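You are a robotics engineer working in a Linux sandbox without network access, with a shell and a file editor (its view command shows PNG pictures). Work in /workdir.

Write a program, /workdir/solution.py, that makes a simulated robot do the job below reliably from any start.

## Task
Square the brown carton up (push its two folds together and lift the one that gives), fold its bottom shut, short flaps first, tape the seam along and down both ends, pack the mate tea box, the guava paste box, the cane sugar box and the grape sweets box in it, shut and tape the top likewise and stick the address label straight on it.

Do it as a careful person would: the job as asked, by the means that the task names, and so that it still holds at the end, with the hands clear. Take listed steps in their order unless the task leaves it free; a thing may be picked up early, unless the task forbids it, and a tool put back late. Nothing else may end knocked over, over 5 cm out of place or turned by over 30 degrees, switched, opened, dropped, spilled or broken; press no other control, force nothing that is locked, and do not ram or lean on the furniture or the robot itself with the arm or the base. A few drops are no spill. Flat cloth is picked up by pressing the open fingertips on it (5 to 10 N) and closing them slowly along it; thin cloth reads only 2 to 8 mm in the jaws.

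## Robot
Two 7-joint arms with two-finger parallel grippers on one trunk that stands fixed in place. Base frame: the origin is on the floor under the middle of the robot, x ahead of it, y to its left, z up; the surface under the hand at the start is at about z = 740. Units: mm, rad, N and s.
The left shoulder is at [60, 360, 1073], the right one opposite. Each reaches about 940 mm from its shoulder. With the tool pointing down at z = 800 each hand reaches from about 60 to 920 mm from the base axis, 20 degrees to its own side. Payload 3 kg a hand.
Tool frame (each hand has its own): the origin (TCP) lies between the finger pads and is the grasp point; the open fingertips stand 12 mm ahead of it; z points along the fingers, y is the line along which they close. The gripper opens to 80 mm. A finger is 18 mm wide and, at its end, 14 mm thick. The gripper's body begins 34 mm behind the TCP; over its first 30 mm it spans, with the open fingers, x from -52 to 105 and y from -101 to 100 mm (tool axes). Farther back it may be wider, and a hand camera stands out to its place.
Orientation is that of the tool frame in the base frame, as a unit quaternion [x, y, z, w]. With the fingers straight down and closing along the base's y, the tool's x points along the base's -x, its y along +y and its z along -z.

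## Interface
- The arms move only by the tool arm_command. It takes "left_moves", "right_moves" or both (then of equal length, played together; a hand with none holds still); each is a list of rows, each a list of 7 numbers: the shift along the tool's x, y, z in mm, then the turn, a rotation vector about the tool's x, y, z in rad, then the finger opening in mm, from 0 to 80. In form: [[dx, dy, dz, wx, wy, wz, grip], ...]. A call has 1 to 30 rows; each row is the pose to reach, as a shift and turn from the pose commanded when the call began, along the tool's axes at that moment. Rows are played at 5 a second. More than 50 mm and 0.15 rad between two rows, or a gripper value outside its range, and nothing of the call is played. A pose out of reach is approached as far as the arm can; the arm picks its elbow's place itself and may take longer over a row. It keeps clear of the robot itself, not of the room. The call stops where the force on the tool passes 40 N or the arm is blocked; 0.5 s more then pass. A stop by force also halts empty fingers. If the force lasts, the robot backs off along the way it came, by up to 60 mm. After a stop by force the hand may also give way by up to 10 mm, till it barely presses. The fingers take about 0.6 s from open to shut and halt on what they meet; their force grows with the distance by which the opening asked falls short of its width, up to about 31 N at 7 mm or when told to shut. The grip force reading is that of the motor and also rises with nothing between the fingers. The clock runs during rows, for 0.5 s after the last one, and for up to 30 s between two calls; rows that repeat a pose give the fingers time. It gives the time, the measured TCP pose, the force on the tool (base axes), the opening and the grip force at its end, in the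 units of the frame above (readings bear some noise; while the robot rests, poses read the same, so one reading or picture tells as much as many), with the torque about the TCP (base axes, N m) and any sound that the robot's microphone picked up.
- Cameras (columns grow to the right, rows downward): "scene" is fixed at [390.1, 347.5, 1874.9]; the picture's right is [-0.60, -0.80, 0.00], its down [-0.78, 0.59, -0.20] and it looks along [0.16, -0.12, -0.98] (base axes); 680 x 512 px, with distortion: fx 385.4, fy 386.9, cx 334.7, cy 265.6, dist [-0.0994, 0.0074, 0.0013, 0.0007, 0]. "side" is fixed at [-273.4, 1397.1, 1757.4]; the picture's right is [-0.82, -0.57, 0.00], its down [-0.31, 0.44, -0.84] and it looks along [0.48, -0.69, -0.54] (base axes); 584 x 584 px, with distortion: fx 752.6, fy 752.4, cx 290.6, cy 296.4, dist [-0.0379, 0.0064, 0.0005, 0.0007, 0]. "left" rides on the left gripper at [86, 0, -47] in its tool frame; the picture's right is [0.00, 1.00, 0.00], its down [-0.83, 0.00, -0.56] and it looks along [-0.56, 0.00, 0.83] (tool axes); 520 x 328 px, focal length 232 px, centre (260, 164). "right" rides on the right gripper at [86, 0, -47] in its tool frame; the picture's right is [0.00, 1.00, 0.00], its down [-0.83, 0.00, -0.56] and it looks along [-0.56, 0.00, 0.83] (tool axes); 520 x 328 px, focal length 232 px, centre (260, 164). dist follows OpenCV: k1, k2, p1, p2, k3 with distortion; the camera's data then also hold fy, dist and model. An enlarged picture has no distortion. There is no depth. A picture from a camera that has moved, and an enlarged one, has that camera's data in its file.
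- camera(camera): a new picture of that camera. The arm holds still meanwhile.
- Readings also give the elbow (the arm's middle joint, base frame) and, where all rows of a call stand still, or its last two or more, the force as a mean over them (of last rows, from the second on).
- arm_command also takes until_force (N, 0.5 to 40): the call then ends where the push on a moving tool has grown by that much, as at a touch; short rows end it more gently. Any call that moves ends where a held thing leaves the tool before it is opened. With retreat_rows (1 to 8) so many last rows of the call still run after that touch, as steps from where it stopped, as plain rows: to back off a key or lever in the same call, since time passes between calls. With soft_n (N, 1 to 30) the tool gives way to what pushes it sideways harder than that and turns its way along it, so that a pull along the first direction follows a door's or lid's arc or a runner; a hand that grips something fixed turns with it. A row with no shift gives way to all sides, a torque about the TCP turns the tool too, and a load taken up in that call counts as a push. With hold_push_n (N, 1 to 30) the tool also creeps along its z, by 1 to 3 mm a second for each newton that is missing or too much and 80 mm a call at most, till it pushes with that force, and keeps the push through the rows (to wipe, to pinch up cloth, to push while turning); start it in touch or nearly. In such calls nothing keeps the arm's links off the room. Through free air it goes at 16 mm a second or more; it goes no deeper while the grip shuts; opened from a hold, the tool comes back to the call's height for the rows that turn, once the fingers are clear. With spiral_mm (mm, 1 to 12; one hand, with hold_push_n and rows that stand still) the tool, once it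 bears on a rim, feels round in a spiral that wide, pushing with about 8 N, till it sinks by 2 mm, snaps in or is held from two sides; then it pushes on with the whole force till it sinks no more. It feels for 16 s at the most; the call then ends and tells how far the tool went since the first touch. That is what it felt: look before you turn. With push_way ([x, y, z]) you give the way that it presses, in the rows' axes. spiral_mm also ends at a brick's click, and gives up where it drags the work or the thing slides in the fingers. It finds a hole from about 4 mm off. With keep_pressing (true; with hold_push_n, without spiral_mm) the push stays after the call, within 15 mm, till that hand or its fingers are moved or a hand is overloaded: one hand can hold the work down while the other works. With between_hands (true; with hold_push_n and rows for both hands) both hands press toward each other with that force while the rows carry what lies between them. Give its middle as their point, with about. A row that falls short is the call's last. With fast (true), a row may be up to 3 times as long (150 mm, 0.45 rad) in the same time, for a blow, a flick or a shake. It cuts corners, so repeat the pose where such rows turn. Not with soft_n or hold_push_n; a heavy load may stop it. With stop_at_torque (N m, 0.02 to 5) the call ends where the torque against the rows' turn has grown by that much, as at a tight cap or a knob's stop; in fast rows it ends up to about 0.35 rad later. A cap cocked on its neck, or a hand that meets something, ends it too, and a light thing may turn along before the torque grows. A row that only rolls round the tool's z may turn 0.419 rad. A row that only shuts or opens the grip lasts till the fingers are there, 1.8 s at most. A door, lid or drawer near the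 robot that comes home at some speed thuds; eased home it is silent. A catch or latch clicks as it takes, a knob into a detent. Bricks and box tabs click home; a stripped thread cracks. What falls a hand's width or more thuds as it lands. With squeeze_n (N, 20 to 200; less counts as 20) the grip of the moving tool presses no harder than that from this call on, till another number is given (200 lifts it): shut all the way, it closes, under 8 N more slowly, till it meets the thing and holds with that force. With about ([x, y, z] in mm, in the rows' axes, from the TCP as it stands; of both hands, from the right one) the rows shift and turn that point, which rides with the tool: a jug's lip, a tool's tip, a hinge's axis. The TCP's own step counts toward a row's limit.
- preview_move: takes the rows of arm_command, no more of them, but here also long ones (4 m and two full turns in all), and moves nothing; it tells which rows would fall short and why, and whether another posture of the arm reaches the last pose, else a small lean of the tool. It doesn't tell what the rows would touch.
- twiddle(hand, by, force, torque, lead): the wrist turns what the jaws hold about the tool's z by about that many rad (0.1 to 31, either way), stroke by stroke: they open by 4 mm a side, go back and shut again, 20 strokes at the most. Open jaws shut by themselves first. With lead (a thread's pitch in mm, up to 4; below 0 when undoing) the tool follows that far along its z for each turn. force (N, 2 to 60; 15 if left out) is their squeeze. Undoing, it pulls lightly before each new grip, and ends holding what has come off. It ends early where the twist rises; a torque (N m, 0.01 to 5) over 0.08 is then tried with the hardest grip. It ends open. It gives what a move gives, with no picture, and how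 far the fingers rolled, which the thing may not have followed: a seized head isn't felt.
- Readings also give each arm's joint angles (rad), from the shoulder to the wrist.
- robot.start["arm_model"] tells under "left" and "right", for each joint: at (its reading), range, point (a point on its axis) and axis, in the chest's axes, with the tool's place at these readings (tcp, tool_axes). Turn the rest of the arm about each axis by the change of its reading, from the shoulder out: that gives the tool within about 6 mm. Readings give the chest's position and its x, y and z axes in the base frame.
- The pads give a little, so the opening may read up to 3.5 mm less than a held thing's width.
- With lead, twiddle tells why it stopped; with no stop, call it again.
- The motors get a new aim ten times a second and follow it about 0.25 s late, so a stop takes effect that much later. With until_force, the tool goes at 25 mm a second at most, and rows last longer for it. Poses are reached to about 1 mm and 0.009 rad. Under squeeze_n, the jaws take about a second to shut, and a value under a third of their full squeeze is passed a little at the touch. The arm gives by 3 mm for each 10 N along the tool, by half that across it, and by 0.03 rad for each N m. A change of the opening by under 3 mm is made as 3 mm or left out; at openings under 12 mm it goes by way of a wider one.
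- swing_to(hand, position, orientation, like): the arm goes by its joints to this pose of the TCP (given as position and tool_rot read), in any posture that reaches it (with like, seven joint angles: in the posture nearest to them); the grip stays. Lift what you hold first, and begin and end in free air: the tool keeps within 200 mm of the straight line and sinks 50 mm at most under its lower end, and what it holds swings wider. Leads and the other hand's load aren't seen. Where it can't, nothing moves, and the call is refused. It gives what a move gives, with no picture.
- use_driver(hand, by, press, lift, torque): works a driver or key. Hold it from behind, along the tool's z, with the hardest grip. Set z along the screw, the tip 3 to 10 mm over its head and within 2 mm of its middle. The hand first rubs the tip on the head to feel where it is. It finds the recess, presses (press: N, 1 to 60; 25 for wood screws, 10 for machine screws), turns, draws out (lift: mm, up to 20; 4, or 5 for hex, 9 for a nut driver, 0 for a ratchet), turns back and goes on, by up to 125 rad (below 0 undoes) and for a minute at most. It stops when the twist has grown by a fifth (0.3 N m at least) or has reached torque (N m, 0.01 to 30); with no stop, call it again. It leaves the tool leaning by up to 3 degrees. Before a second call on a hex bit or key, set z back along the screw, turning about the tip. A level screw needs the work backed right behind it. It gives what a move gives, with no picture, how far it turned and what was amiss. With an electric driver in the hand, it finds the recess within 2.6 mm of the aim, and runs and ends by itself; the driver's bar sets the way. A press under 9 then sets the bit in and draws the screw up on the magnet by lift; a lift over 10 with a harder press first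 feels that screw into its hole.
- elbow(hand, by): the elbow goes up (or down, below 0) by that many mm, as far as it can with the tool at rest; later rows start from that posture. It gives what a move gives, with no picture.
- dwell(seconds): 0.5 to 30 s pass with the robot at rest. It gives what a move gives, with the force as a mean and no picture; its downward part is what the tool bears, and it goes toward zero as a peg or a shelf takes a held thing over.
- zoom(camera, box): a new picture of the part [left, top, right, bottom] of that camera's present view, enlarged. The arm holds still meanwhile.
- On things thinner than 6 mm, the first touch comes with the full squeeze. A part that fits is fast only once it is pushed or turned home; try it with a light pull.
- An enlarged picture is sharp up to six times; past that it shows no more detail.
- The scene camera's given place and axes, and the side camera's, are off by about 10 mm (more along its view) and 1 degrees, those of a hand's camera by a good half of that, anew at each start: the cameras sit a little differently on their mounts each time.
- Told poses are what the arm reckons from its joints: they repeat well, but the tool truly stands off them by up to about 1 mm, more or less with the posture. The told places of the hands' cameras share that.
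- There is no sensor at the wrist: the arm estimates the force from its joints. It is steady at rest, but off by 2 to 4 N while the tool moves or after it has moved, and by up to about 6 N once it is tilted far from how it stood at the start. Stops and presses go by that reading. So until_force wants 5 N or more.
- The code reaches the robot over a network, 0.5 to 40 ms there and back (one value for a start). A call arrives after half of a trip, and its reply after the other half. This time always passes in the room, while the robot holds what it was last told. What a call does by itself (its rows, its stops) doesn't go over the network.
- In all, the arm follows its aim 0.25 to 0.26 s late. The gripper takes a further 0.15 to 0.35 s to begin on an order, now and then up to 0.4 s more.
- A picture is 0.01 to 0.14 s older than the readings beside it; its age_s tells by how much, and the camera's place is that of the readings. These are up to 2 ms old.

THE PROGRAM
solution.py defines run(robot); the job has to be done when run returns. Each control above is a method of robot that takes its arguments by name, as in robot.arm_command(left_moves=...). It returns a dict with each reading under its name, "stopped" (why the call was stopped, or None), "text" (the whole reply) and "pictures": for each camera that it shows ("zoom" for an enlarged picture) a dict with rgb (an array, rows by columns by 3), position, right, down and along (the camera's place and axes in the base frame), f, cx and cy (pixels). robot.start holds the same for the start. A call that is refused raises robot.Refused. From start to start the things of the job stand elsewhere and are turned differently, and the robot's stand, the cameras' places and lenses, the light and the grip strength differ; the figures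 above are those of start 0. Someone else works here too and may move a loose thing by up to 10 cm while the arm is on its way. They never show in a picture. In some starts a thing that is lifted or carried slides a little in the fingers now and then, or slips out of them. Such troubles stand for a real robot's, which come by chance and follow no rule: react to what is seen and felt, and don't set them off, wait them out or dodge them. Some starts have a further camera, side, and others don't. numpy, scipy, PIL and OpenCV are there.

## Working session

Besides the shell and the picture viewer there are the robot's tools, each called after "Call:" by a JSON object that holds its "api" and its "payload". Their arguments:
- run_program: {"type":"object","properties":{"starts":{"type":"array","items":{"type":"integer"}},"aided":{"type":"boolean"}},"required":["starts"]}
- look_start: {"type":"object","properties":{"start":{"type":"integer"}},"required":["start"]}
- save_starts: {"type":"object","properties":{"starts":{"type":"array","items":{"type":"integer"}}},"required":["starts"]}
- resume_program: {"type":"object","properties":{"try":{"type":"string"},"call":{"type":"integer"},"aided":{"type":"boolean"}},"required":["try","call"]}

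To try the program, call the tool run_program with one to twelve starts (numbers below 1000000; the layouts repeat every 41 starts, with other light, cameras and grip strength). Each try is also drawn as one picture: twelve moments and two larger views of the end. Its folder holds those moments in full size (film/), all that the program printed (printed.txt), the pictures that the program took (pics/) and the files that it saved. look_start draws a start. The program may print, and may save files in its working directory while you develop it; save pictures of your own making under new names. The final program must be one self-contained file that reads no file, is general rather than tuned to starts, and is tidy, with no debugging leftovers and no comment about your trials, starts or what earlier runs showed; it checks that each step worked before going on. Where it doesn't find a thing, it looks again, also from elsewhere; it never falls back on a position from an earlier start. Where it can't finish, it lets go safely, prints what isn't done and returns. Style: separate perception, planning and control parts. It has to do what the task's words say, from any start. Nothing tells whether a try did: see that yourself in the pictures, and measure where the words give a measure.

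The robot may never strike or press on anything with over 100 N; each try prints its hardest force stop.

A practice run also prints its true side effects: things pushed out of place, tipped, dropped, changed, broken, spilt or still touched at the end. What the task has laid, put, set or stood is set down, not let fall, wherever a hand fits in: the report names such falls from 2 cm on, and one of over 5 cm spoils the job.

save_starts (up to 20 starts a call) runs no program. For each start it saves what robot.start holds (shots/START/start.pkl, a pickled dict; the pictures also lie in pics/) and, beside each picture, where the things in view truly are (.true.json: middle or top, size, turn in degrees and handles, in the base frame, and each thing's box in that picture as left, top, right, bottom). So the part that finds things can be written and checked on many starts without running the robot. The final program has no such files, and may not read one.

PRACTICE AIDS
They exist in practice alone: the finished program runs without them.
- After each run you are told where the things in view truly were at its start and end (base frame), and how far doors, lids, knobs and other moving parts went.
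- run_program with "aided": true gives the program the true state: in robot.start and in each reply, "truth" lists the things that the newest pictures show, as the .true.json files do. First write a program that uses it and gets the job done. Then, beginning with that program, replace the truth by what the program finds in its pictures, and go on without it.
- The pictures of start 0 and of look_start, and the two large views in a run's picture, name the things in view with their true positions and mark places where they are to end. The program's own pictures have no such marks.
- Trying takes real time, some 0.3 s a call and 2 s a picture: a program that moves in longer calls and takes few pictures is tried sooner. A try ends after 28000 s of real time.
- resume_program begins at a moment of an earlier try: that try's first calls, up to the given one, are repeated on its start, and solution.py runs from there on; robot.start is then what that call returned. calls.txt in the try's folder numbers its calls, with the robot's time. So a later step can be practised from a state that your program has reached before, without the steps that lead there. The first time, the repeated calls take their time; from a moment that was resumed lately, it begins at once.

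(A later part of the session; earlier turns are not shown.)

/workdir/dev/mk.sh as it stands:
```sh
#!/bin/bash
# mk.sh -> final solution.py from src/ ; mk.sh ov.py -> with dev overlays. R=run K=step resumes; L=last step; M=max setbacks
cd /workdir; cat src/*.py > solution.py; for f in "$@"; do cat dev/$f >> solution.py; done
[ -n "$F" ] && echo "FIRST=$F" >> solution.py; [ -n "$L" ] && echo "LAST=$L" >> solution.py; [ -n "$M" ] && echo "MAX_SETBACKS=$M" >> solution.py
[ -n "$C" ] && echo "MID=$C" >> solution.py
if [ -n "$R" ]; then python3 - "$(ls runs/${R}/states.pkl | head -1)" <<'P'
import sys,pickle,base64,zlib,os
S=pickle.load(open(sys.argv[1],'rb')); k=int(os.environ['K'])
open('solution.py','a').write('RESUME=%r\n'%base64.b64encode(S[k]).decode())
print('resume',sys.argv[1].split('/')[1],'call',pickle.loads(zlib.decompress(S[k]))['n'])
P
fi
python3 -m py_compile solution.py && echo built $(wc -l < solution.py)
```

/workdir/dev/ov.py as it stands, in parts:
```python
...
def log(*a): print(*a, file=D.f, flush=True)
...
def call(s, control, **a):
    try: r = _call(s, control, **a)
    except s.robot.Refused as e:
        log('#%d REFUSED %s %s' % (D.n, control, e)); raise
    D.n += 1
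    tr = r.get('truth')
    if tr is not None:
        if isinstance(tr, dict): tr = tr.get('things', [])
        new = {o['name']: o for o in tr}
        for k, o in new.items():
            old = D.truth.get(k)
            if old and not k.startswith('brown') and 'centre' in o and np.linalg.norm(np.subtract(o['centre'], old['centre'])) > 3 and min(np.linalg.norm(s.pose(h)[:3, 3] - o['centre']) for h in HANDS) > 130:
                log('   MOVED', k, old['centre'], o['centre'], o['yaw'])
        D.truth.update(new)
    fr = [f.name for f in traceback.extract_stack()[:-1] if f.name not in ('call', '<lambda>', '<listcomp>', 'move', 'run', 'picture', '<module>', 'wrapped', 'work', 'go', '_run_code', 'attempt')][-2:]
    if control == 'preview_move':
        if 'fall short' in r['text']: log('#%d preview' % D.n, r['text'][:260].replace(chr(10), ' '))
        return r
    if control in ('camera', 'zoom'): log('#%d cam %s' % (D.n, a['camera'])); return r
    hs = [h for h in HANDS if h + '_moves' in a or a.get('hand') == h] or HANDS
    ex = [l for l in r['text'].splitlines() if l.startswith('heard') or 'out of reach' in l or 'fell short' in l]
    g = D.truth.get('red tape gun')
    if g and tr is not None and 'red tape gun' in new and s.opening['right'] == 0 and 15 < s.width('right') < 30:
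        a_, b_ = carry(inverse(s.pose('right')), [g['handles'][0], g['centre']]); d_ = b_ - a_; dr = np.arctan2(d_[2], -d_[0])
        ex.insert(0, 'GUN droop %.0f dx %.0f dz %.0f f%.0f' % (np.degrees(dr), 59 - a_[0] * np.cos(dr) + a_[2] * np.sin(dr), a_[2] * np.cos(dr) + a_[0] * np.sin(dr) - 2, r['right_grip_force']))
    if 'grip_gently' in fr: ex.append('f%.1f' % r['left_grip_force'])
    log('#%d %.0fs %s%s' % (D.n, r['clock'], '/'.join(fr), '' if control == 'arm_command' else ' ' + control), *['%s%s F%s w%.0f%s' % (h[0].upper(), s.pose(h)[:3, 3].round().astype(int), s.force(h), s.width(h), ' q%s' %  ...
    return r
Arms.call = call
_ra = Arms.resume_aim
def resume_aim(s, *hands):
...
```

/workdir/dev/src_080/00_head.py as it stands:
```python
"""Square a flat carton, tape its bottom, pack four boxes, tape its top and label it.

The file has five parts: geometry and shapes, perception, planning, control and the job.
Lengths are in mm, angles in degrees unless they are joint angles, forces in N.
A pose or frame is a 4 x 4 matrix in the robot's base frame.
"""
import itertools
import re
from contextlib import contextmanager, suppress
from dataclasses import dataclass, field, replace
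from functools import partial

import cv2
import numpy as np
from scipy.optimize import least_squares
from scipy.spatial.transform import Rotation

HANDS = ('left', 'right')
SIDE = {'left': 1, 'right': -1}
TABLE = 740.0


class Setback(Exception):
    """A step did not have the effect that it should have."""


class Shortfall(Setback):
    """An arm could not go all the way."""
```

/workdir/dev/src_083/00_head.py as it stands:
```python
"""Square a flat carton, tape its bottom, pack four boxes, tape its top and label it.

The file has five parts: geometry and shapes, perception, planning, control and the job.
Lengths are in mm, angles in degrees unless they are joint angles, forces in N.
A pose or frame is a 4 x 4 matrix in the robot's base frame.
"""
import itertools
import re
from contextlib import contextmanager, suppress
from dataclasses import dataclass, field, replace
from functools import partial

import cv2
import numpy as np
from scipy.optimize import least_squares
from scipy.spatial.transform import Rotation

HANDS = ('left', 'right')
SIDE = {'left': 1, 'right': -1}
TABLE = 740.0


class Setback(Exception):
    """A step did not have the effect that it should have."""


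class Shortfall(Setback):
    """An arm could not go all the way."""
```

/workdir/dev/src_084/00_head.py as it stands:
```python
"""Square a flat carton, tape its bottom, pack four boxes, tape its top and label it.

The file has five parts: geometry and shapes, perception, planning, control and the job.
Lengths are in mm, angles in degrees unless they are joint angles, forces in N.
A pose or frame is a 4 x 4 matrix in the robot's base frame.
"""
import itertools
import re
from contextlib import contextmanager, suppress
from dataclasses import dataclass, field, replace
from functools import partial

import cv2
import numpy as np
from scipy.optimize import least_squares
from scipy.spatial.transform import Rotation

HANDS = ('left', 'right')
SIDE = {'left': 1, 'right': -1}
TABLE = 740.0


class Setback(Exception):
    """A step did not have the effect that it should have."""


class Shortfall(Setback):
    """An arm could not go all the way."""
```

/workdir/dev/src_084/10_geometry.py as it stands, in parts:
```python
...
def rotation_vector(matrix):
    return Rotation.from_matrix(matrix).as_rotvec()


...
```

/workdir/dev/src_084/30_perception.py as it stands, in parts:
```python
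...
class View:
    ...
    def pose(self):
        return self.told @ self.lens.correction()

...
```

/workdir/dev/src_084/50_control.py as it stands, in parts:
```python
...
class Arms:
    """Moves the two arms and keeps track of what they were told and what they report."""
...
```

```bash
cd /workdir; grep -E "roll|bring|SETBACK|elbow|is_taped" runs/094_start1015/log.txt | sed -E 's/\| C\[([^]]*)\] (y[-0-9]+) .*rt=[0-9]+/|/' | cut -c1-250
```

```text
   is_taped -> False
#433 684s lay_tape/bring R[ 718 -427 1048] F[ 0.8  0.4 -5.2] w22 q[ 1.1  0.9 -1.1  1.8 -0.9  1.1  0.1] |  GUN droop -1 dx 2 dz 0 f32
#434 688s lay_tape/bring R[ 634 -249  976] F[ 2.1 -1.3 -1.5] w22 q[ 1.7  0.9 -1.3  2.4 -2.7  0.8  1.2] |  GUN droop -1 dx 2 dz -0 f32
#436 690s catches/roll R[ 634 -229  951] F[ 0.5 -0.8 -1.2] w22 q[ 1.7  0.9 -1.2  2.4 -2.6  0.8  1.1] |  GUN droop -1 dx 2 dz 0 f32
#438 692s catches/roll R[ 634 -214  951] F[ 1.4 -8.4 -0.4] w22 q[ 1.7  0.9 -1.2  2.4 -2.6  0.8  1.1] |  GUN droop -1 dx 3 dz -0 f32 heard: rip
#439 694s catches/roll R[ 634 -211  987] F[ 0.9 -7.9 -3.2] w23 q[ 1.7  0.9 -1.3  2.4 -2.6  0.8  1.1] |  GUN droop -1 dx 3 dz 0 f32 heard: rip
#440 696s catches/roll R[ 634 -222  989] F[ 0.3 -0.1 -2.1] w22 q[ 1.7  0.9 -1.3  2.4 -2.7  0.8  1.1] |  GUN droop -1 dx 3 dz -0 f32
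#441 701s lay_tape/roll R[ 634 -128 1054] F[-1.3 -0.5 -3.1] w22 q[ 1.9  1.1 -1.5  2.2 -2.6  0.4  0.7] |  GUN droop -1 dx 3 dz -1 f32
#442 703s lay_tape/roll R[ 634 -112 1055] F[-1.4 -3.6 16.1] w22 q[ 1.9  1.1 -1.5  2.2 -2.6  0.4  0.6] |  GUN droop -1 dx 3 dz -0 f32 heard: rip
#443 705s lay_tape/roll R[ 633  -66 1051] F[-0.5 -5.3 13.6] w22 q[ 1.9  1.2 -1.5  2.1 -2.4  0.3  0.6] |  GUN droop -2 dx 4 dz 0 f33 heard: rip
#448 713s lay_tape/raise_elbow elbow R[ 634  -66 1050] F[ 0.  -2.2  8.9] w22 q[ 1.8  0.5 -1.2  2.2 -2.3  0.7  0. ] |  GUN droop -2 dx 3 dz -0 f32
#449 716s lay_tape/roll R[ 632   13 1057] F[ 0.5 -3.7 15.3] w22 q[ 1.8  0.6 -1.2  2.  -2.1  0.7 -0.3] |  GUN droop -1 dx 3 dz -0 f32 heard: rip, rip
#450 719s lay_tape/roll R[ 631   78 1058] F[ 0.4 -2.7 15.2] w22 q[ 1.7  0.7 -1.1  1.9 -1.9  0.6 -0.6] |  GUN droop -2 dx 3 dz -0 f32 heard: rip
#451 722s lay_tape/roll R[ 630  158 1056] F[-0.5 -3.2 14.3] w22 q[ 1.7  0.8 -1.   1.7 -1.7  0.6 -1. ] |  GUN droop -2 dx 4 dz -1 f32 heard: rip, rip
#452 726s lay_tape/roll R[ 627  253 1010] F[ 0.4 -0.1  1.8] w22 q[ 1.5  1.  -0.8  1.3 -1.4  0.7 -1.7] |  GUN droop -1 dx 3 dz -1 f32
#453 731s lay_tape/roll R[625 318 949] F[ 0.3 -1.1 -2.8] w22 q[ 1.3  1.3 -0.7  0.9 -1.3  0.8 -2.3] |  GUN droop -1 dx 4 dz -0 f32
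#454 733s lay_tape/roll R[625 318 927] F[-0.6 -0.6 -1.5] w22 q[ 1.3  1.3 -0.7  0.9 -1.3  0.8 -2.3] |  GUN droop -2 dx 3 dz -1 f32
#461 744s lay_tape/roll R[622 308 929] F[-1.1  9.5 -0.4] w23 q[ 1.4  1.3 -0.7  1.  -1.3  0.8 -2.2] |  GUN droop -1 dx 3 dz -0 f32 heard: rip
#462 745s lay_tape/roll R[623 307 895] F[-1.5  9.2 -0.2] w23 q[ 1.3  1.4 -0.7  0.9 -1.3  0.8 -2.2] |  GUN droop -1 dx 4 dz 0 f32 heard: rip
#463 747s lay_tape/roll R[625 314 902] F[-0.5 -0.6 -2.1] w23 q[ 1.3  1.4 -0.7  0.8 -1.3  0.8 -2.2] |  GUN droop -2 dx 3 dz -1 f32
#468 760s lay_tape/roll R[ 630   56 1111] F[ 0.9  1.2 -1.9] w22 q[ 1.8  0.6 -1.2  2.  -2.   0.6 -0.8] |  GUN droop -2 dx 3 dz -0 f32 heard: snap
#471 765s put_gun_back/bring R[ 767 -174 1062] F[ 0.2  1.6 -2.3] w22 q[ 1.1  0.9 -0.8  1.4 -0.7  1.2 -0.5] |  GUN droop -2 dx 3 dz -0 f33
#472 770s put_gun_back/bring R[ 718 -263  906] F[ 0.7 -1.8 -3.8] w22 q[ 0.3  1.1 -0.4  0.8  0.3  1.9 -0.1] |  GUN droop -1 dx 3 dz -0 f32
   is_taped -> True
```

```bash
cd /workdir; grep -E "carton \[" runs/094_start1015/log.txt runs/093_start1015/log.txt | cut -c1-190; python3 - <<'E'
s=open('dev/ov.py').read()
if 'AIMERR' not in s:
    s=s.replace("_ra = Arms.resume_aim","""_mv = Arms.move
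def mv(s, paths, *a, **k):
    r = _mv(s, paths, *a, **k)
    if globals().get('AIMERR') and 'right' in paths: log('      off', s.pose('right')[:3, 3] - s.aim['right'][:3, 3], np.degrees(rotation_vector(s.pose('right')[:3, :3] @ s.aim['right'][:3, :3].T)))
    return r
Arms.move = mv
_ra = Arms.resume_aim""",1)
    s=s.replace("'call', '<lambda>',","'call', 'mv', '<lambda>',")
    open('dev/ov.py','w').write(s)
E
echo "AIMERR=1" > dev/e5.py; R=092_start1015 K=14 L=14 dev/mk.sh ov.py e5.py
```

```text
runs/094_start1015/log.txt:   carton [633.7  25.4   0.6] skew -0.0 [89.4 90.6 89.8 90. ] sup 0.88 moved [ 0.3 -0.7 -0. ] err[-0.5 -0.7  0.3] 0.6 | C[711  27 802] y-90 t90 w89 bb=90 bt=90 fb=
runs/094_start1015/log.txt:   carton [633.8  23.7   0.8] skew 0.0 [89.7 88.  89.7 90. ] sup 0.83 moved [ 0.1 -1.7  0.2] err[-0.4 -0.1  0.3] 0.8 | C[711  25 802] y-90 t90 w89 bb=90 bt=91 fb=9
runs/093_start1015/log.txt:   carton [633.7  25.7   0.6] skew -0.0 [89.8 91.  89.8 90. ] sup 0.86 moved [ 0.2 -0.4 -0. ] err[-0.5 -0.4  0.3] 0.6 | C[711  27 802] y-90 t90 w89 bb=90 bt=90 fb=
runs/093_start1015/log.txt:   carton [633.7  26.8   0.7] skew -0.0 [89.2 91.1 89.7 90.3] sup 0.86 moved [-0.   1.1  0. ] err[-0.5  0.7  0.3] 0.7 | C[711  27 802] y-90 t90 w89 bb=90 bt=90 fb=
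runs/093_start1015/log.txt:   carton [633.6  25.6   0.5] skew 0.0 [87.1 89.5 90.  90. ] sup 0.92 moved [-0.1 -1.2 -0.2] err[-0.6 -0.7  0.3] 0.5 | C[711  27 802] y-90 t90 w89 bb=90 bt=90 fb=9
runs/093_start1015/log.txt:   carton [633.5  23.7   0.4] skew 0.1 [87.7 92.1 90.2 90.2] sup 0.85 moved [-0.  -1.9 -0.1] err[-0.7  0.4  0.3] 0.4 | C[711  24 802] y-90 t90 w89 bb=90 bt=90 fb=9
resume 092_start1015 call 412
built 2581
```

Call:
{"api": "resume_program", "payload": {"try": "092_start1015", "call": 412, "aided": true}}

```text
start 1015: the program ran to its end; ended at 787 s after 73 calls; force stops 0; side effects: none; picture: runs/095_start1015/film.png
truly, at the start (base frame, mm): mate tea box middle [605.0, 299.0, 759.0], turned 127.0 degrees; brown carton inside top [628.0, 112.0, 818.0], turned -93.0 degrees; guava paste box middle [648.0, 408.0, 757.0], turned 10.0 degrees; cane sugar box middle [795.0, 307.0, 755.0], turned -145.0 degrees; grape sweets box middle [877.0, 426.0, 756.0], turned -45.0 degrees; address label middle [685.0, -472.0, 815.0], turned -78.0 degrees; brown carton right bottom flap middle [579.0, -70.0, 744.0], turned to -0.0 degrees (shut 90.0, open 0.0); brown carton back bottom flap middle [577.0, -35.0, 751.0], turned to 0.0 degrees (shut 90.0, open 0.0); brown carton left bottom flap middle [590.0, 149.0, 748.0], turned to 0.0 degrees (shut 90.0, open 0.0); brown carton right wall middle [674.0, -75.0, 744.0], turned to 2.0 degrees (shut 90.0, open 0.0); brown carton back wall middle [676.0, -40.0, 751.0], turned to 178.0 degrees (shut 90.0, open 0.0); brown carton front bottom flap middle [584.0, 115.0, 742.0], turned to 0.0 degrees (shut 90.0, open 0.0); brown carton left wall middle [685.0, 145.0, 748.0], turned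 to 2.0 degrees (shut 90.0, open 0.0); brown carton right top flap middle [769.0, -80.0, 744.0], turned to -0.0 degrees (shut 90.0, open 0.0); brown carton back top flap middle [774.0, -45.0, 751.0], turned to 0.0 degrees (shut 90.0, open 0.0)
truly, at the end (base frame, mm): brown carton middle [711.0, 25.0, 802.0], turned -90.0 degrees; grape sweets box middle [620.0, 23.0, 823.0], turned -179.0 degrees; address label middle [685.0, -472.0, 815.0], turned -78.0 degrees
truly, parts that move: brown carton right bottom flap turns from 90 (shut) to 0 (open) degrees: -0 at the start, -0 to 89.8 on the way, 89.7 at the end; brown carton back bottom flap turns from 90 (shut) to 0 (open) degrees: 0 at the start, 0 to 0 on the way, 0 at the end; brown carton left bottom flap turns from 90 (shut) to 0 (open) degrees: 0 at the start, 0 to 89.8 on the way, 89.7 at the end; brown carton right wall turns from 90 (shut) to 0 (open) degrees: 2 at the start, 2 to 89.4 on the way, 89.4 at the end; brown carton back wall turns from 90 (shut) to 0 (open) degrees: 178 at the start, 90.6 to 178 on the way, 90.6 at the end; brown carton front bottom flap turns from 90 (shut) to 0 (open) degrees: 0 at the start, 0 to 90.1 on the way, 90 at the end; brown carton left wall turns from 90 (shut) to 0 (open) degrees: 2 at the start, 2 to 89.4 on the way, 89.4 at the end; brown carton right top flap turns from 90 (shut) to 0 (open) degrees: -0 at the start, -0 to 98.1 on the way, 97.6 at the end
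Done.
```

```bash
cd /workdir; grep -A1 -E "roll|bring|SETBACK|elbow|is_taped" runs/095_start1015/log.txt | grep -v '^--' | sed -E 's/\| C\[([^]]*)\] (y[-0-9]+) .*rt=[0-9]+/|/; s/ q\[.*//' | cut -c1-120 | paste - - | head -40
```

```text
   is_taped -> False	#415 656s hold_carton/travel L[ 632   90 1130] F[ 0.   0.  -0.7] w71
#433 683s lay_tape/bring R[ 718 -425 1050] F[-0.2  0.1 -3.9] w22	#434 688s lay_tape/bring R[ 634 -249  976] F[ 2.2 -1.8 -2. ] w22
      off [-1.2  0.1 -0.5] [ 0.1 -0.1  0.1]	#436 690s catches/roll R[ 633 -229  951] F[ 0.8 -0.4 -1.7] w22
      off [-1.3 -0.  -0.4] [-0.3  0.3  0.5]	#438 692s catches/roll R[ 633 -214  952] F[ 0.8 -8.3 -1.2] w22
      off [-1.3 -2.9  0.1] [-1.8  0.3  0.3]	#439 694s catches/roll R[ 633 -211  987] F[ 0.6 -7.9 -3.4] w23
      off [-1.2 -2.8 -0.2] [-1.7  0.3  0.3]	#440 695s catches/roll R[ 634 -222  990] F[ 0.4  0.2 -1.6] w22
      off [-1.   0.2 -0.1] [-0.1  0.4  0.4]	#441 700s lay_tape/roll R[ 632 -128 1054] F[-0.3 -0.5 -4.1] w22
      off [-1.1  0.4 -0.1] [0.1 0.4 0.2]	#442 702s lay_tape/roll R[ 633 -113 1055] F[ 0.  -3.8 17.1] w22
      off [-0.2  0.1  6.6] [0.8 0.2 0.3]	#443 704s lay_tape/roll R[ 632  -66 1052] F[-0.4 -5.5 13. ] w22
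      off [-0.4  0.2  4.6] [0.7 0.  0.5]	#448 713s lay_tape/raise_elbow elbow R[ 633  -66 1050] F[ 0.5 -2.8  9.4] w22
#449 716s lay_tape/roll R[ 632   13 1058] F[ 0.9 -3.5 13.7] w22	      off [0.1 0.2 5.1] [ 0.1 -0.3  0.1]
#450 719s lay_tape/roll R[ 631   78 1059] F[ 0.6 -3.7 13.4] w22	      off [-0.5 -0.1  5.1] [ 0.  -0.2  0.3]
#451 722s lay_tape/roll R[ 630  159 1056] F[ 0.4 -2.7 11.8] w22	      off [-0.6 -0.4  4.4] [-1.2 -0.2  0. ]
#452 726s lay_tape/roll R[ 626  253 1011] F[ 1.4 -1.3  1.4] w22	#453 730s lay_tape/roll R[626 317 948] F[-0.8 -0.9 -1.5] w22
      off [-2.7  0.2 -1.6] [0.2 0.2 0.5]	#454 731s lay_tape/roll R[625 318 927] F[ 0.3 -1.5 -1.2] w22
      off [-3.  -0.1 -1.1] [0.2 0.2 0.5]	#461 742s lay_tape/roll R[623 307 929] F[ 1.1  9.2 -2. ] w23
      off [-5.4  4.7  0.6] [1.6 0.3 0.5]	#462 744s lay_tape/roll R[623 307 895] F[-1.4  8.2 -0.8] w23
      off [-5.3  4.2  0.5] [1.6 0.3 0.5]	#463 746s lay_tape/roll R[625 314 901] F[-0.1 -1.6 -2.4] w23
      off [-3.7 -0.  -1.5] [-0.   0.2  0.2]	#468 759s lay_tape/roll R[ 630   55 1110] F[ 0.5  0.2 -0.9] w22
      off [-1.4  0.5 -1.3] [-0.2  0.5  0.1]	#471 764s put_gun_back/bring R[ 766 -176 1062] F[ 1.2  0.7 -3. ] w22
#472 769s put_gun_back/bring R[ 717 -263  905] F[ 0.1 -1.3 -3. ] w22	      off [-1.3  0.4 -0.7] [-0.2  0.5  0.4]
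   is_taped -> True	#485 787s park/travel L[ 440  570 1130] F[-1.4 -1.1 -0.7] w80
```

```bash
cd /workdir; awk '/== 4 /{f=1} /== 5 /{f=0} f' runs/092_start1017/log.txt | sed -E 's/\| C\[([^]]*)\] (y[-0-9]+) t90 (w[0-9]+) /| C[\1] \2 \3 /; s/ q\[[^]]*\]//; s/ lb=[0-9]+ rb=[0-9]+//' | cut -c1-200 | grep -v "travel\|cam " | head -90; grep -n "def find_gun_seat" -A32 src/32_finders.py
```

```text
== 4 taping the bottom (after call 102)
   is_taped -> False
#106 153s tape/hold_carton L[578  95 957] F[ 1.9 -0.4 12.9] w71 | C[501  31 876] y-91 w90 bb=84 fb=84 
#107 154s tape/hold_carton L[579  95 953] F[ 0.8  0.1 17.8] w71 | C[501  31 876] y-91 w90 bb=90 fb=90 
   carton [578.3  30.4  -0.7] skew 0.4 [92.1 92.8 90.5 90. ] sup 0.87 moved [ 1.7 -0.6  0. ] err[ 0.5 -0.2  0.5] 0.3 | C[501  31 876] y-91 w90 bb=90 fb=90
   locate red [ 523.4 -242.9    4.9] score 0.81 sup 0.91 red tape gun err[1.4 0.1] -0.1
   locate red [ 518.5 -243.2    4.8] score 0.00 sup 0.68 red tape gun err[-3.5 -0.2] -0.2
#118 165s tape/take_gun R[ 582 -238  771] F[-0.5 -0.6  1.8] w50 | C[501  31 876] y-91 w90 bb=90 fb=90 
#119 167s take_gun/grip R[ 582 -236  776] F[-2.5  0.2  9. ] w22 | C[501  31 876] y-91 w90 bb=90 fb=90  GUN droop -0 dx -1 dz -1 f43
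   angle pitch 30 of [30.]
#120 171s tape/take_gun R[ 509 -244  863] F[ 0.4 -1.7 -3.4] w22 | C[501  31 876] y-91 w90 bb=90 fb=90  GUN droop -7 dx 1 dz 25 f43
#121 preview right hand would fall short: row 14, 15, 16, 17, 18 (row 14: the arm would meet the other arm; short by 193.0 mm and 0.506 rad; no clear posture reaches the last pose from here)
#122 176s lay_tape/bring R[ 570 -365  995] F[ 1.2  0.  -4.5] w22 | C[501  31 876] y-91 w90 bb=90 fb=90  GUN droop -7 dx 0 dz 25 f44
#123 181s lay_tape/bring R[ 572 -244 1051] F[ 0.6 -2.6 -3.6] w22 | C[501  31 876] y-91 w90 bb=90 fb=90  GUN droop -7 dx -0 dz 25 f42
   seat [0. 0. 0.] 2.4
   angle right end 32 of [32.]
#125 182s catches/roll R[ 572 -224 1026] F[ 2.1 -2.3 -2.2] w22 | C[501  31 876] y-91 w90 bb=90 fb=90  GUN droop -7 dx 0 dz 25 f42
   seat [0. 0. 0.] 2.8
#127 184s catches/roll R[ 573 -209 1026] F[ 2.  -7.4 -1.9] w22 | C[502  31 876] y-91 w90 bb=90 fb=90  GUN droop -6 dx 0 dz 25 f43 heard: rip
#128 186s catches/roll R[ 574 -205 1062] F[ 2.3 -6.1 -2.7] w22 | C[502  31 877] y-91 w90 bb=90 fb=90  GUN droop -6 dx 0 dz 25 f43
#129 187s catches/roll R[ 573 -217 1064] F[ 1.9 -0.9 -1.7] w22 | C[502  31 876] y-91 w90 bb=90 fb=90  GUN droop -6 dx 1 dz 24 f43
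#130 193s lay_tape/roll R[ 574 -123 1128] F[ 3.1 -2.  -2.5] w22 | C[502  31 876] y-91 w90 bb=90 fb=90  GUN droop -6 dx 1 dz 24 f43
#131 194s lay_tape/roll R[ 575 -108 1128] F[ 1.8 -3.   8.6] w22 | C[502  31 876] y-91 w90 bb=90 fb=90  GUN droop -6 dx 0 dz 24 f43
#132 197s lay_tape/roll R[ 575  -61 1123] F[ 2.5 -4.3 10.3] w22 | C[502  31 876] y-91 w90 bb=90 fb=90  GUN droop -4 dx 0 dz 25 f43
#133 198s lay_tape/release_carton L[ 577   96 1016] F[ 2.3  0.4 -1.6] w72 | C[501  31 876] y-91 w90 bb=90 fb=88  GUN droop -5 dx 1 dz 25 f43
#137 207s lay_tape/roll R[ 577   18 1129] F[ 2.  -3.1  8.3] w22 | C[501  31 876] y-91 w90 bb=90 fb=53  GUN droop -3 dx 1 dz 24 f42 heard: snap
#138 209s lay_tape/roll R[ 578   84 1130] F[ 1.5 -2.  10.4] w22 | C[501  31 876] y-91 w90 bb=90 fb=53  GUN droop -3 dx -0 dz 25 f43
#139 212s lay_tape/roll R[ 578  164 1127] F[ 2.4 -2.   8. ] w22 | C[501  32 877] y-91 w90 bb=90 fb=53  GUN droop -3 dx -0 dz 25 f43
#140 217s lay_tape/roll R[ 579  258 1083] F[ 1.2 -1.4  0.3] w22 | C[501  31 876] y-91 w90 bb=90 fb=53  GUN droop -3 dx 0 dz 25 f43
#141 221s lay_tape/roll R[ 580  322 1021] F[ 1.5 -0.6 -1.9] w22 | C[501  31 876] y-91 w87 bb=53 fb=53  GUN droop -3 dx 0 dz 25 f43
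   angle left end -75 of [-75.]
#142 222s lay_tape/roll R[ 580  323 1002] F[ 0.3 -1.7 -1.3] w22 | C[501  31 876] y-91 w87 bb=53 fb=53  GUN droop -2 dx 1 dz 25 f43
#146 229s lay_tape/hold_carton L[579  30 957] F[0.8 1.  9.5] w72 | C[501  31 876] y-91 w87 bb=81 fb=81  GUN droop -3 dx 1 dz 25 f42
#147 231s lay_tape/hold_carton L[579  30 952] F[ 1.3  1.9 11.3] w71 | C[501  31 876] y-91 w87 bb=88 fb=89  GUN droop -3 dx 1 dz 25 f43
   seat [0. 0. 0.] -0.1
#149 233s lay_tape/roll R[ 578  311 1003] F[ 0.   6.5 -1.9] w22 | C[501  30 876] y-91 w87 bb=89 fb=89  GUN droop -3 dx 1 dz 25 f43
#150 235s lay_tape/roll R[579 310 970] F[0.8 5.5 1.6] w22 | C[501  30 876] y-91 w87 bb=89 fb=89  GUN droop -2 dx 0 dz 25 f43
#151 236s lay_tape/roll R[580 320 977] F[-1.2 -1.1 -0.9] w22 | C[501  30 876] y-91 w87 bb=89 fb=89  GUN droop -2 dx 1 dz 25 f43
#152 238s lay_tape/release_carton L[ 579   31 1017] F[ 1.   0.  -1.5] w72 | C[501  30 876] y-91 w87 bb=53 fb=53  GUN droop -3 dx 1 dz 25 f43
#156 249s lay_tape/roll R[ 577   60 1186] F[ 2.6 -1.2 -1.4] w22 | C[501  30 876] y-91 w87 bb=53 fb=53  GUN droop -3 dx -0 dz 25 f43
   seat [0. 0. 0.] 1.9
#159 255s put_gun_back/bring R[ 586 -238 1082] F[ 0.   0.4 -3.6] w22 | C[501  30 876] y-91 w87 bb=53 fb=53  GUN droop -2 dx 0 dz 25 f43
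#160 260s put_gun_back/bring R[ 510 -244  906] F[ 0.4 -2.3 -2.6] w22 | C[501  30 876] y-91 w87 bb=53 fb=53  GUN droop -1 dx 1 dz 25 f43
#161 264s tape/put_gun_back R[ 559 -240  808] F[-0.7 -0.9 -2.8] w22 | C[501  30 876] y-91 w87 bb=53 fb=53  GUN droop -6 dx 0 dz 26 f43
#162 265s tape/put_gun_back R[ 568 -239  797] F[-1.   0.9 -2.2] w22 | C[501  30 876] y-91 w87 bb=53 fb=53 stopped in row 7 (right hand): the force on the tool changed by as much as was asked; the comm
#163 267s put_gun_back/grip R[ 568 -239  795] F[ 0.1 -0.3  0.1] w50 | C[501  30 876] y-91 w87 bb=53 fb=53 
#164 268s tape/put_gun_back R[ 573 -234  845] F[-0.8 -3.4  0.4] w50 | C[501  30 876] y-91 w87 bb=53 fb=53 
   sync right [-1.3  4.4 -1.1] 0.6
   carton [577.   25.7  -0.8] skew -3.1 [87.1 54.8 90.5 90. ] sup 0.88 moved [-1.3 -4.7 -0.1] err[-0.6  0.8  0.5] 0.2 | C[501  30 876] y-91 w87 bb=53 fb=53
   is_taped -> False
   SETBACK the tape does not run along the seam and down both ends
#171 275s _run_module_as_main/stand_back L[ 556  220 1170] F[ 0.9 -0.3 -2.1] w80 | C[501  30 876] y-91 w87 bb=53 fb=53 
   sync left [-1.9 -0.2  0.1] 0.3
#172 277s _run_module_as_main/stand_back R[ 558 -160 1170] F[ 0.3 -0.1  0.2] w80 | C[501  30 876] y-91 w87 bb=53 fb=53 
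   carton [577.   25.6  -0.7] skew -3.2 [93.5 55.  90.5 90.3] sup 0.82 moved [-0.  -0.1  0.1] err[-0.6  0.8  0.5] 0.3 | C[501  30 876] y-91 w87 bb=53 fb=53
== 4 taping the bottom (after call 177)
   is_taped -> False
#181 283s tape/hold_carton L[579  90 955] F[ 1.6  0.  11.4] w71 | C[501  30 876] y-91 w87 bb=87 fb=87 
#182 285s tape/hold_carton L[579  90 953] F[ 0.5 -0.2 24. ] w71 | C[501  30 876] y-91 w87 bb=90 fb=90 
   sync right [-1.7 -0.2 -0.6] 0.4
   carton [578.4  25.6  -0.7] skew -3.1 [88.3 92.3 90.  90. ] sup 0.87 moved [ 1.4 -0.  -0. ] err[-0.2  0.6  0.5] 0.3 | C[502  30 876] y-91 w87 bb=90 fb=90
   locate red [ 510.8 -245.5    4.8] score 0.81 sup 0.96 red tape gun err[1.8 0.5] -0.2
   locate red [ 508.8 -245.7    4.8] score 0.00 sup 0.59 red tape gun err[-0.2  0.3] -0.2
#193 296s tape/take_gun R[ 572 -240  771] F[ 1.  -2.3  1.3] w50 | C[502  30 876] y-91 w87 bb=90 fb=90 
#194 298s take_gun/grip R[ 573 -239  776] F[-2.  -1.3  8.6] w22 | C[502  30 876] y-91 w87 bb=90 fb=90  GUN droop 0 dx -3 dz -2 f43
   angle pitch 30 of [30.]
#195 302s tape/take_gun R[ 499 -246  862] F[ 1.1 -0.4 -4. ] w22 | C[502  30 876] y-91 w87 bb=90 fb=90  GUN droop -1 dx -4 dz -1 f43
#196 preview right hand would fall short: row 14, 15, 16, 17, 18 (row 14: the arm would meet the other arm; short by 187.0 mm and 0.454 rad; no clear posture reaches the last pose from here)
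#197 307s lay_tape/bring R[ 568 -373 1012] F[ 0.  -0.7 -5.5] w22 | C[502  30 876] y-91 w87 bb=90 fb=90  GUN droop -1 dx -4 dz -1 f43
#198 311s lay_tape/bring R[ 574 -248 1051] F[ 2.1 -2.3 -0.8] w22 | C[502  30 876] y-91 w87 bb=90 fb=90  GUN droop -1 dx -3 dz -1 f43
   seat [0. 0. 0.] 2.5
   angle right end 32 of [32.]
#200 313s catches/roll R[ 575 -228 1026] F[ 1.5 -0.9 -3.5] w22 | C[502  30 876] y-91 w87 bb=90 fb=90  GUN droop -0 dx -3 dz -1 f44
   seat [0. 0. 0.] 3.6
#202 315s catches/roll R[ 575 -214 1026] F[  1.2 -11.2  -1. ] w22 | C[502  30 876] y-91 w87 bb=90 fb=90  GUN droop -1 dx -4 dz -1 f43 heard: rip
#203 317s catches/roll R[ 575 -211 1062] F[ 1.3 -9.  -2.7] w22 | C[503  31 877] y-91 w87 bb=90 fb=90  GUN droop -1 dx -3 dz -1 f43 heard: rip
#204 318s catches/roll R[ 575 -221 1064] F[ 0.8 -1.1 -0.4] w22 | C[502  30 876] y-91 w87 bb=90 fb=90  GUN droop -0 dx -3 dz -1 f43
#205 324s lay_tape/roll R[ 576 -127 1128] F[ 1.9 -2.4 -1.7] w22 | C[502  30 876] y-91 w87 bb=90 fb=90  GUN droop -1 dx -3 dz -1 f44
#206 326s lay_tape/roll R[ 576 -113 1124] F[ 0.8 -1.6  2.5] w22 | C[502  30 876] y-91 w87 bb=90 fb=90  GUN droop -1 dx -3 dz -1 f43 heard: rip
#207 328s lay_tape/roll R[ 577  -65 1120] F[ 2.2 -2.9 10.8] w22 | C[502  30 876] y-91 w87 bb=90 fb=90  GUN droop -0 dx -2 dz -1 f43 heard: rip
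#208 330s lay_tape/release_carton L[ 577   90 1014] F[ 0.7  1.2 -1. ] w72 | C[501  30 876] y-91 w87 bb=90 fb=90  GUN droop -1 dx -3 dz -1 f43
#212 338s lay_tape/roll R[ 579   14 1126] F[ 0.8 -3.3 14.5] w22 | C[501  30 876] y-91 w87 bb=90 fb=90  GUN droop -1 dx -3 dz -1 f43 heard: rip, rip
#213 340s lay_tape/roll R[ 579   80 1127] F[ 1.8 -3.1 12.8] w22 | C[501  30 876] y-91 w87 bb=90 fb=90  GUN droop -1 dx -3 dz -1 f43 heard: rip
#214 344s lay_tape/roll R[ 580  161 1125] F[ 2.  -2.2 11.7] w22 | C[502  34 880] y-91 w87 bb=90 fb=90  GUN droop -1 dx -3 dz -1 f43 heard: rip, rip
#215 348s lay_tape/roll R[ 582  253 1080] F[ 2.1 -1.4  3.8] w22 | C[501  30 876] y-91 w87 bb=90 fb=90  GUN droop -1 dx -3 dz -1 f42
#216 352s lay_tape/roll R[ 583  317 1018] F[ 1.6 -0.5 -3.1] w22 | C[501  30 876] y-91 w87 bb=90 fb=90  GUN droop -1 dx -3 dz -1 f43
   angle left end -75 of [-75.]
#217 354s lay_tape/roll R[ 583  317 1002] F[ 1.8 -0.9 -2.7] w22 | C[501  30 876] y-91 w87 bb=90 fb=90  GUN droop -1 dx -3 dz -1 f43
#218 357s swing/swing swing_to L[ 579   26 1211] F[ 0.5  0.7 -0.1] w72 | C[501  30 876] y-91 w87 bb=90 fb=90  GUN droop -1 dx -3 dz -1 f44
#221 362s lay_tape/hold_carton L[579  26 953] F[0.5 0.5 0.6] w72 | C[501  30 876] y-91 w87 bb=90 fb=90  GUN droop -1 dx -3 dz -1 f43
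57:def find_gun_seat(view, tool):
58-    """The tool's pose on the gun, from where it took hold: the gun may have sagged, or slid till its tail shows."""
59-    def handle(values):
60-        return placed(tool @ frame(turn(Y, values[0]), (0, *values[1:])) @ inverse(GUN_GRIP), gun_red_shape()[:1])
61-
62-    along = np.arange(0, 90, 2)
63-    bare = along[lookup(view.tint('red'), view.project(carry(tool, grid(along, [0], [13]))), outside=1) < 0.5]
64-    if len(bare) > 2:
65-        return frame(origin=(GUN_GRIP[0, 3] - GUN_TAIL - bare[-1] + 2 * len(bare), 0, 0))
66-    found = fit([view], 'red', handle, (0, 0, 0), (5, 2, 3), (24, 14, 8, 5, 3))
67-    return frame(turn(Y, -found.values[0] if found.support > 0.3 else 0))
68-
69-
70-def is_taped(views, carton):
71-    """Whether the tape, which is redder than the board, runs along the seam and down both ends."""
72-    def redness(witnesses, xs, ys, zs):
73-        points = carry(carton.ground, grid(xs, ys, zs))
74-        return np.median([view.sample(view.chroma[..., 0], points) for view in witnesses])
75-
76-    def covered(witnesses, ys, zs):
77-        return bool(witnesses) and (min(redness(witnesses, xs, ys, zs) for xs in ((-12, -8), (8, 12)))
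78-                                    > redness(witnesses, (-52, -46, 46, 52), ys, zs) + 0.035)
79-
80-    seam = [covered(views, range(y, y + 40, 5), [carton.crease + 2]) for y in range(-100, 100, 40)]
81-    ends = [covered([view for view in views if end * (inverse(carton.ground) @ view.pose)[1, 3] > 180],
82-                    [end * HALF_LONG], carton.crease - np.arange(12, 36, 3)) for end in (1, -1)]
83-    return all(seam + ends)
84-
85-
86-def find_label_on(views, carton):
87-    """The pose of a label on the carton's top, or None."""
88-    z, shape = carton.crease + 2, [block(LABEL)]
89-    guess = search(views, 'white', z, shape, range(0, 180, 6), around(carton.frame, 100))
```

```bash
cd /workdir; ls runs/092_start1017 | grep -i seat; ls runs/092_start1017/pics | head -80 | tr '\n' ' '; cat dev/mont.py; grep -n "GUN_" src/00_head.py src/20_shapes.py | head -20; grep -n "def gun_red_shape" -B2 -A22 src/20_shapes.py
```

```text
v124_seat.jpg
v126_seat.jpg
v148_seat.jpg
v157_seat.jpg
v199_seat.jpg
v201_seat.jpg
v223_seat.jpg
v232_seat.jpg
v495_seat.jpg
v497_seat.jpg
v519_seat.jpg
v528_seat.jpg
000_left.json 000_left.png 000_right.json 000_right.png 000_scene.json 000_scene.png 000_side.json 000_side.png 003_left.json 003_left.png 004_right.json 004_right.png 007_left.json 007_left.png 008_right.json 008_right.png 010_left.json 010_left.png 011_right.json 011_right.png 014_left.json 014_left.png 015_right.json 015_right.png 017_left.json 017_left.png 018_right.json 018_right.png 023_left.json 023_left.png 024_right.json 024_right.png 030_left.json 030_left.png 031_right.json 031_right.png 061_left.json 061_left.png 062_right.json 062_right.png 070_left.json 070_left.png 071_right.json 071_right.png 085_left.json 085_left.png 086_right.json 086_right.png 092_left.json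 092_left.png 093_right.json 093_right.png 105_left.json 105_left.png 106_right.json 106_right.png 111_left.json 111_left.png 112_right.json 112_right.png 122_left.json 122_left.png 123_right.json 123_right.png 132_right.json 132_right.png 135_right.json 135_right.png 140_right.json 140_right.png 148_right.json 148_right.png 150_right.json 150_right.png 176_right.json 176_right.png 187_right.json 187_right.png 200_left.json 200_left.png import sys
from PIL import Image, ImageDraw
def mont(files,out,cols=2,rot=0,scale=1.0):
    ims=[Image.open(f).convert('RGB') for f in files]
    if rot: ims=[i.rotate(rot,expand=True) for i in ims]
    if scale!=1: ims=[i.resize((int(i.width*scale),int(i.height*scale)),Image.LANCZOS) for i in ims]
    w=max(i.width for i in ims);h=max(i.height for i in ims)
    rows=(len(ims)+cols-1)//cols
    M=Image.new('RGB',(w*cols,h*rows))
    for k,i in enumerate(ims):
        ImageDraw.Draw(i).text((3,3),files[k].split('/')[-1],fill=(255,255,0))
        M.paste(i,((k%cols)*w,(k//cols)*h))
    M.save(out)
if __name__=='__main__':
    mont(sys.argv[4:],'/workdir/dev/m.png',int(sys.argv[1]),int(sys.argv[2]),float(sys.argv[3]))
src/20_shapes.py:20:GUN_HEIGHT = 58.0
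src/20_shapes.py:21:GUN_ROLLER = vec(235, -33, 0)
src/20_shapes.py:22:GUN_ROLL = vec(129.5, 26, 0)
src/20_shapes.py:23:GUN_TAIL = -60.0
src/20_shapes.py:24:GUN_HANDLE_WIDTH = 22.0
src/20_shapes.py:25:GUN_GRIP = frame(pointing_down(180), (59, 0, 2))     # the tool on the handle
src/20_shapes.py:82:    return [span((GUN_TAIL, 70), (-11, 11), (-15, 15)), drum(55, 50, GUN_ROLL),
src/20_shapes.py:83:            span((70, 247), (-46, 0), (-GUN_HEIGHT / 2, GUN_HEIGHT / 2))]
src/20_shapes.py:87:    return [span((GUN_TAIL, 71), (-11, 11), (-14, 14)), drum(37, 1, GUN_ROLL + 27 * Z, 24)]
84-
85-
86:def gun_red_shape():
87-    return [span((GUN_TAIL, 71), (-11, 11), (-14, 14)), drum(37, 1, GUN_ROLL + 27 * Z, 24)]
88-
89-
90-def feeder_shape():
91-    return [span((-34, 86), (-59, 59), (-LABEL_HEIGHT, 0)), block(LABEL)]
92-
93-
94-def own_shape(name):
95-    """The shape of a loose thing in its own frame."""
96-    return gun_shape() if name == 'gun' else feeder_shape() if name == 'label' else [block(BOXES[name][1])]
97-
98-
99-def finger_shape(opening):
100-    """Both fingers, in the tool's frame."""
101-    inner = opening / 2
102-    prisms = []
103-    for side in (1, -1):
104-        ring = vec((-9, 0, 0), (9, 0, 0), (9, side, 0), (-9, side, 0))
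105-        prisms.append(np.stack([ring * (1, 14, 1) + (0, side * inner, TIP),
106-                                ring * (1.2, 26, 1) + (0, side * inner, -34)]))
107-    return prisms
108-
```

```bash
cd /workdir; d=runs/092_start1017; python3 dev/mont.py 2 0 1 $d/v124_seat.jpg $d/v199_seat.jpg $d/v148_seat.jpg $d/v223_seat.jpg; grep -n "def fit" -A32 src/30_perception.py | head -70
```

```text
239:def fit(views, colour, shape_of, start, slack, reaches=(14, 10, 6, 4, 3, 2)):
240-    """Adjust a shape's parameters until its silhouette lies on the border of a colour in all views."""
241-    def points_of(values):
242-        return np.concatenate([edge_points(prism, 14) for prism in shape_of(values)])
243-
244-    start, slack = np.array(start, float), np.array(slack, float)
245-    values, agreed, visible = start.copy(), 0.0, 0.0
246-    for reach in reaches:
247-        shape, points = shape_of(values), points_of(values)
248-        nudged = [points_of(values + 0.2 * step) for step in np.eye(len(values))]
249-        slopes, offsets, weights, visible = [np.zeros((0, len(values)))], [[]], [[]], 0.0
250-        for view in views:
251-            chosen, uv, normal, length = contour(view, shape, points)
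252-            if len(uv):
253-                offset, found = edge_offsets(view, colour, uv, normal, reach)
254-                slope = [np.sum((view.project(other[chosen]) - uv) * normal, 1) / 0.2 for other in nudged]
255-                slopes.append(np.transpose(slope)[found])
256-                offsets.append(offset[found])
257-                weights.append(length[found])
258-                visible += length.sum()
259-        slopes, offsets, weights = map(np.concatenate, (slopes, offsets, weights))
260-        step = np.zeros(len(values))
261-        for scale in np.geomspace(reach, 0.2 * reach + 0.1, 5):
262-            trust = weights / 4 / (1 + ((offsets - slopes @ step) / scale) ** 2) ** 2
263-            step = np.linalg.solve(slopes.T * trust @ slopes + np.diag(slack ** -2),
264-                                   slopes.T * trust @ offsets + (start - values) / slack ** 2)
265-        values += step
266-        agreed = weights[np.abs(offsets - slopes @ step) < 1.2].sum()
267-    return Fit(values, agreed / max(visible, 1))
268-
269-
```

View /workdir/dev/m.png

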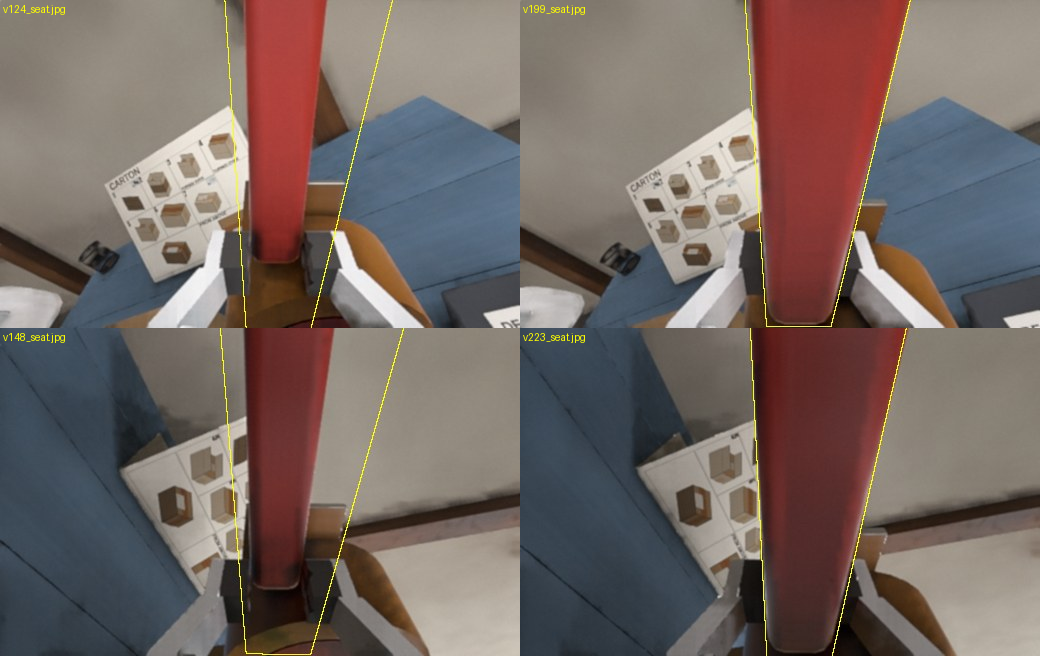

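```bash
cd /workdir; ls -t dev/*.py | head -12; grep -l find_gun_seat dev/*.py; sed -n 1,110p src/30_perception.py
```

```text
dev/e5.py
dev/ov.py
dev/t42.py
dev/t41.py
dev/t40.py
dev/t37.py
dev/t36.py
dev/e4.py
dev/t35.py
dev/t34.py
dev/t33.py
dev/t32.py
dev/fake.py
dev/final_084.py
dev/ov.py
dev/t35.py
# ======================================================================== perception

# Colours as log(red / green), log(blue / green) under white light.
COLOURS = {
    'table': (-0.21, 0.19), 'brown': (0.21, -0.28), 'red': (1.0, -0.1),
    'green': (-0.5, -0.65), 'yellow': (0.23, -1.0), 'purple': (0.39, 0.49),
}
# In the carton's dim inside, colours are faint; there they are told by how they differ from the board.
DIM_COLOURS = {
    'white': (-0.16, 0.26), 'brown': (0, 0), 'red': (0.42, 0.15),
    'green': (-0.25, -0.03), 'yellow': (0.03, -0.5), 'purple': (0.15, 0.65),
}
AREA = vec((280, 1120), (-800, 820))     # the x and y limits of all that is looked at
MOUNT_SPREAD = vec(4, 4, 7, 0.4, 0.4, 0.4)     # the usual errors of a camera's mount, in mm and degrees


def lookup(image, uv, outside=0.0):
    """Interpolated values of an image at pixel positions of any shape."""
    flat = uv.reshape(-1, 2).astype(np.float32)
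    padded = np.resize(flat, (-(-len(flat) // 512), 512, 2))
    values = cv2.remap(image, padded, None, cv2.INTER_LINEAR, borderValue=(outside,) * 3)
    return values.reshape(-1, *image.shape[2:])[:len(flat)].reshape(uv.shape[:-1] + image.shape[2:])


def plane_points(z, cell, area=AREA):
    xs, ys = (np.arange(low, high, cell) for low, high in area)
    return np.stack(np.broadcast_arrays(xs[:, None], ys[None], z), -1)


@dataclass
class Lens:
    """What is learnt about a hand's camera: the error of its mount and its colour cast."""
    error: np.ndarray = field(default_factory=lambda: np.zeros(6))
    cast: np.ndarray = field(default_factory=lambda: np.zeros(2))

    def correction(self):
        return frame(cv2.Rodrigues(np.radians(self.error[3:]))[0], self.error[:3])

    def balanced(self, logs):
        """The logarithms of colours without the cast; what is overexposed stays white."""
        gains = np.insert(self.cast, 1, 0).astype(np.float32)
        return np.minimum(logs - gains, np.float32(np.log(261)) - gains.max())


def chroma_of(logs):
    return logs[..., [0, 2]] - logs[..., [1]]


class View:
    """One picture of a hand's camera."""

    def __init__(self, picture, tool, opening, lens):
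        self.lens = lens
        self.told = frame(np.c_[picture['right'], picture['down'], picture['along']], picture['position'])
        self.focal, self.centre = picture['f'], vec(picture['cx'], picture['cy']) - 0.5
        self.rgb = np.asarray(picture['rgb'], np.float32)
        self.logs = np.log(cv2.GaussianBlur(self.rgb, (0, 0), 0.8) + 6)
        self.chroma, self.brightness = chroma_of(self.logs), self.logs[..., 1]
        self.tints = {}
        fingers = self.silhouette(placed(tool, finger_shape(opening)))
        self.clear = 1 - cv2.dilate(fingers, np.ones((31, 31), np.uint8)).astype(np.float32)

    @property
    def pose(self):
        return self.told @ self.lens.correction()

    def project(self, points):
        """Pixel positions; points behind the camera land far outside the picture."""
        local = carry(inverse(self.pose), points)
        uv = self.centre + self.focal * local[..., :2] / np.maximum(local[..., 2:], 1)
        return np.where(local[..., 2:] > 12, uv, -9999.0)

    def sample(self, image, points):
        return lookup(image, self.project(points))

    def silhouette(self, shape, scale=1):
        mask = np.zeros(np.multiply(self.rgb.shape[:2], scale), np.uint8)
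        for prism in shape:
            uv = self.project(edge_points(prism, 9)).reshape(-1, 2)
            uv = (uv[uv[:, 0] > -9999] + 0.5) * scale - 0.5
            if len(uv) > 2:
                cv2.fillConvexPoly(mask, cv2.convexHull(np.round(uv * 8).astype(np.int32)), 1, shift=3)
        return mask

    def tint(self, colour):
        """How well each pixel matches a colour, from 0 to 1."""
        if colour not in self.tints:
            chroma = chroma_of(self.lens.balanced(self.logs))
            if colour == 'other':
                match = 1 - self.tint('table')
            elif colour == 'white':
                level = np.median(self.brightness[self.tint('table') > 0.5]) if self.tint('table').max() > 0.5 else 4.5
                match = np.clip((self.brightness - level) / 0.3 - 0.7, 0, 1) * (np.hypot(*chroma.T).T < 0.15)
            else:
                full = np.linalg.norm(COLOURS[colour])
                hue = unit(COLOURS[colour])
                strength, off = chroma @ hue, np.abs(chroma @ vec(-hue[1], hue[0]))
                match = (np.clip((strength - min(0.35 * full, 0.2)) / 0.09, 0, 1)
                         * np.clip((0.06 + 0.3 * strength - off) / 0.07, 0, 1))
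                if colour == 'brown':
                    match *= np.clip((0.75 - strength) / 0.1, 0, 1)
            self.tints[colour] = match.astype(np.float32)
        return self.tints[colour]

    def adapt(self, points):
        """Tell colours anew, as they look in the dim inside of the carton that these points fill."""
        chroma = chroma_of(np.log(cv2.GaussianBlur(self.rgb, (0, 0), 1.5) + 3))
        chroma -= np.median(self.sample(chroma, points), axis=0)
        nearest = np.argmin([np.linalg.norm(chroma - colour, axis=-1) for colour in DIM_COLOURS.values()], axis=0)
        for index, colour in enumerate(DIM_COLOURS):
```

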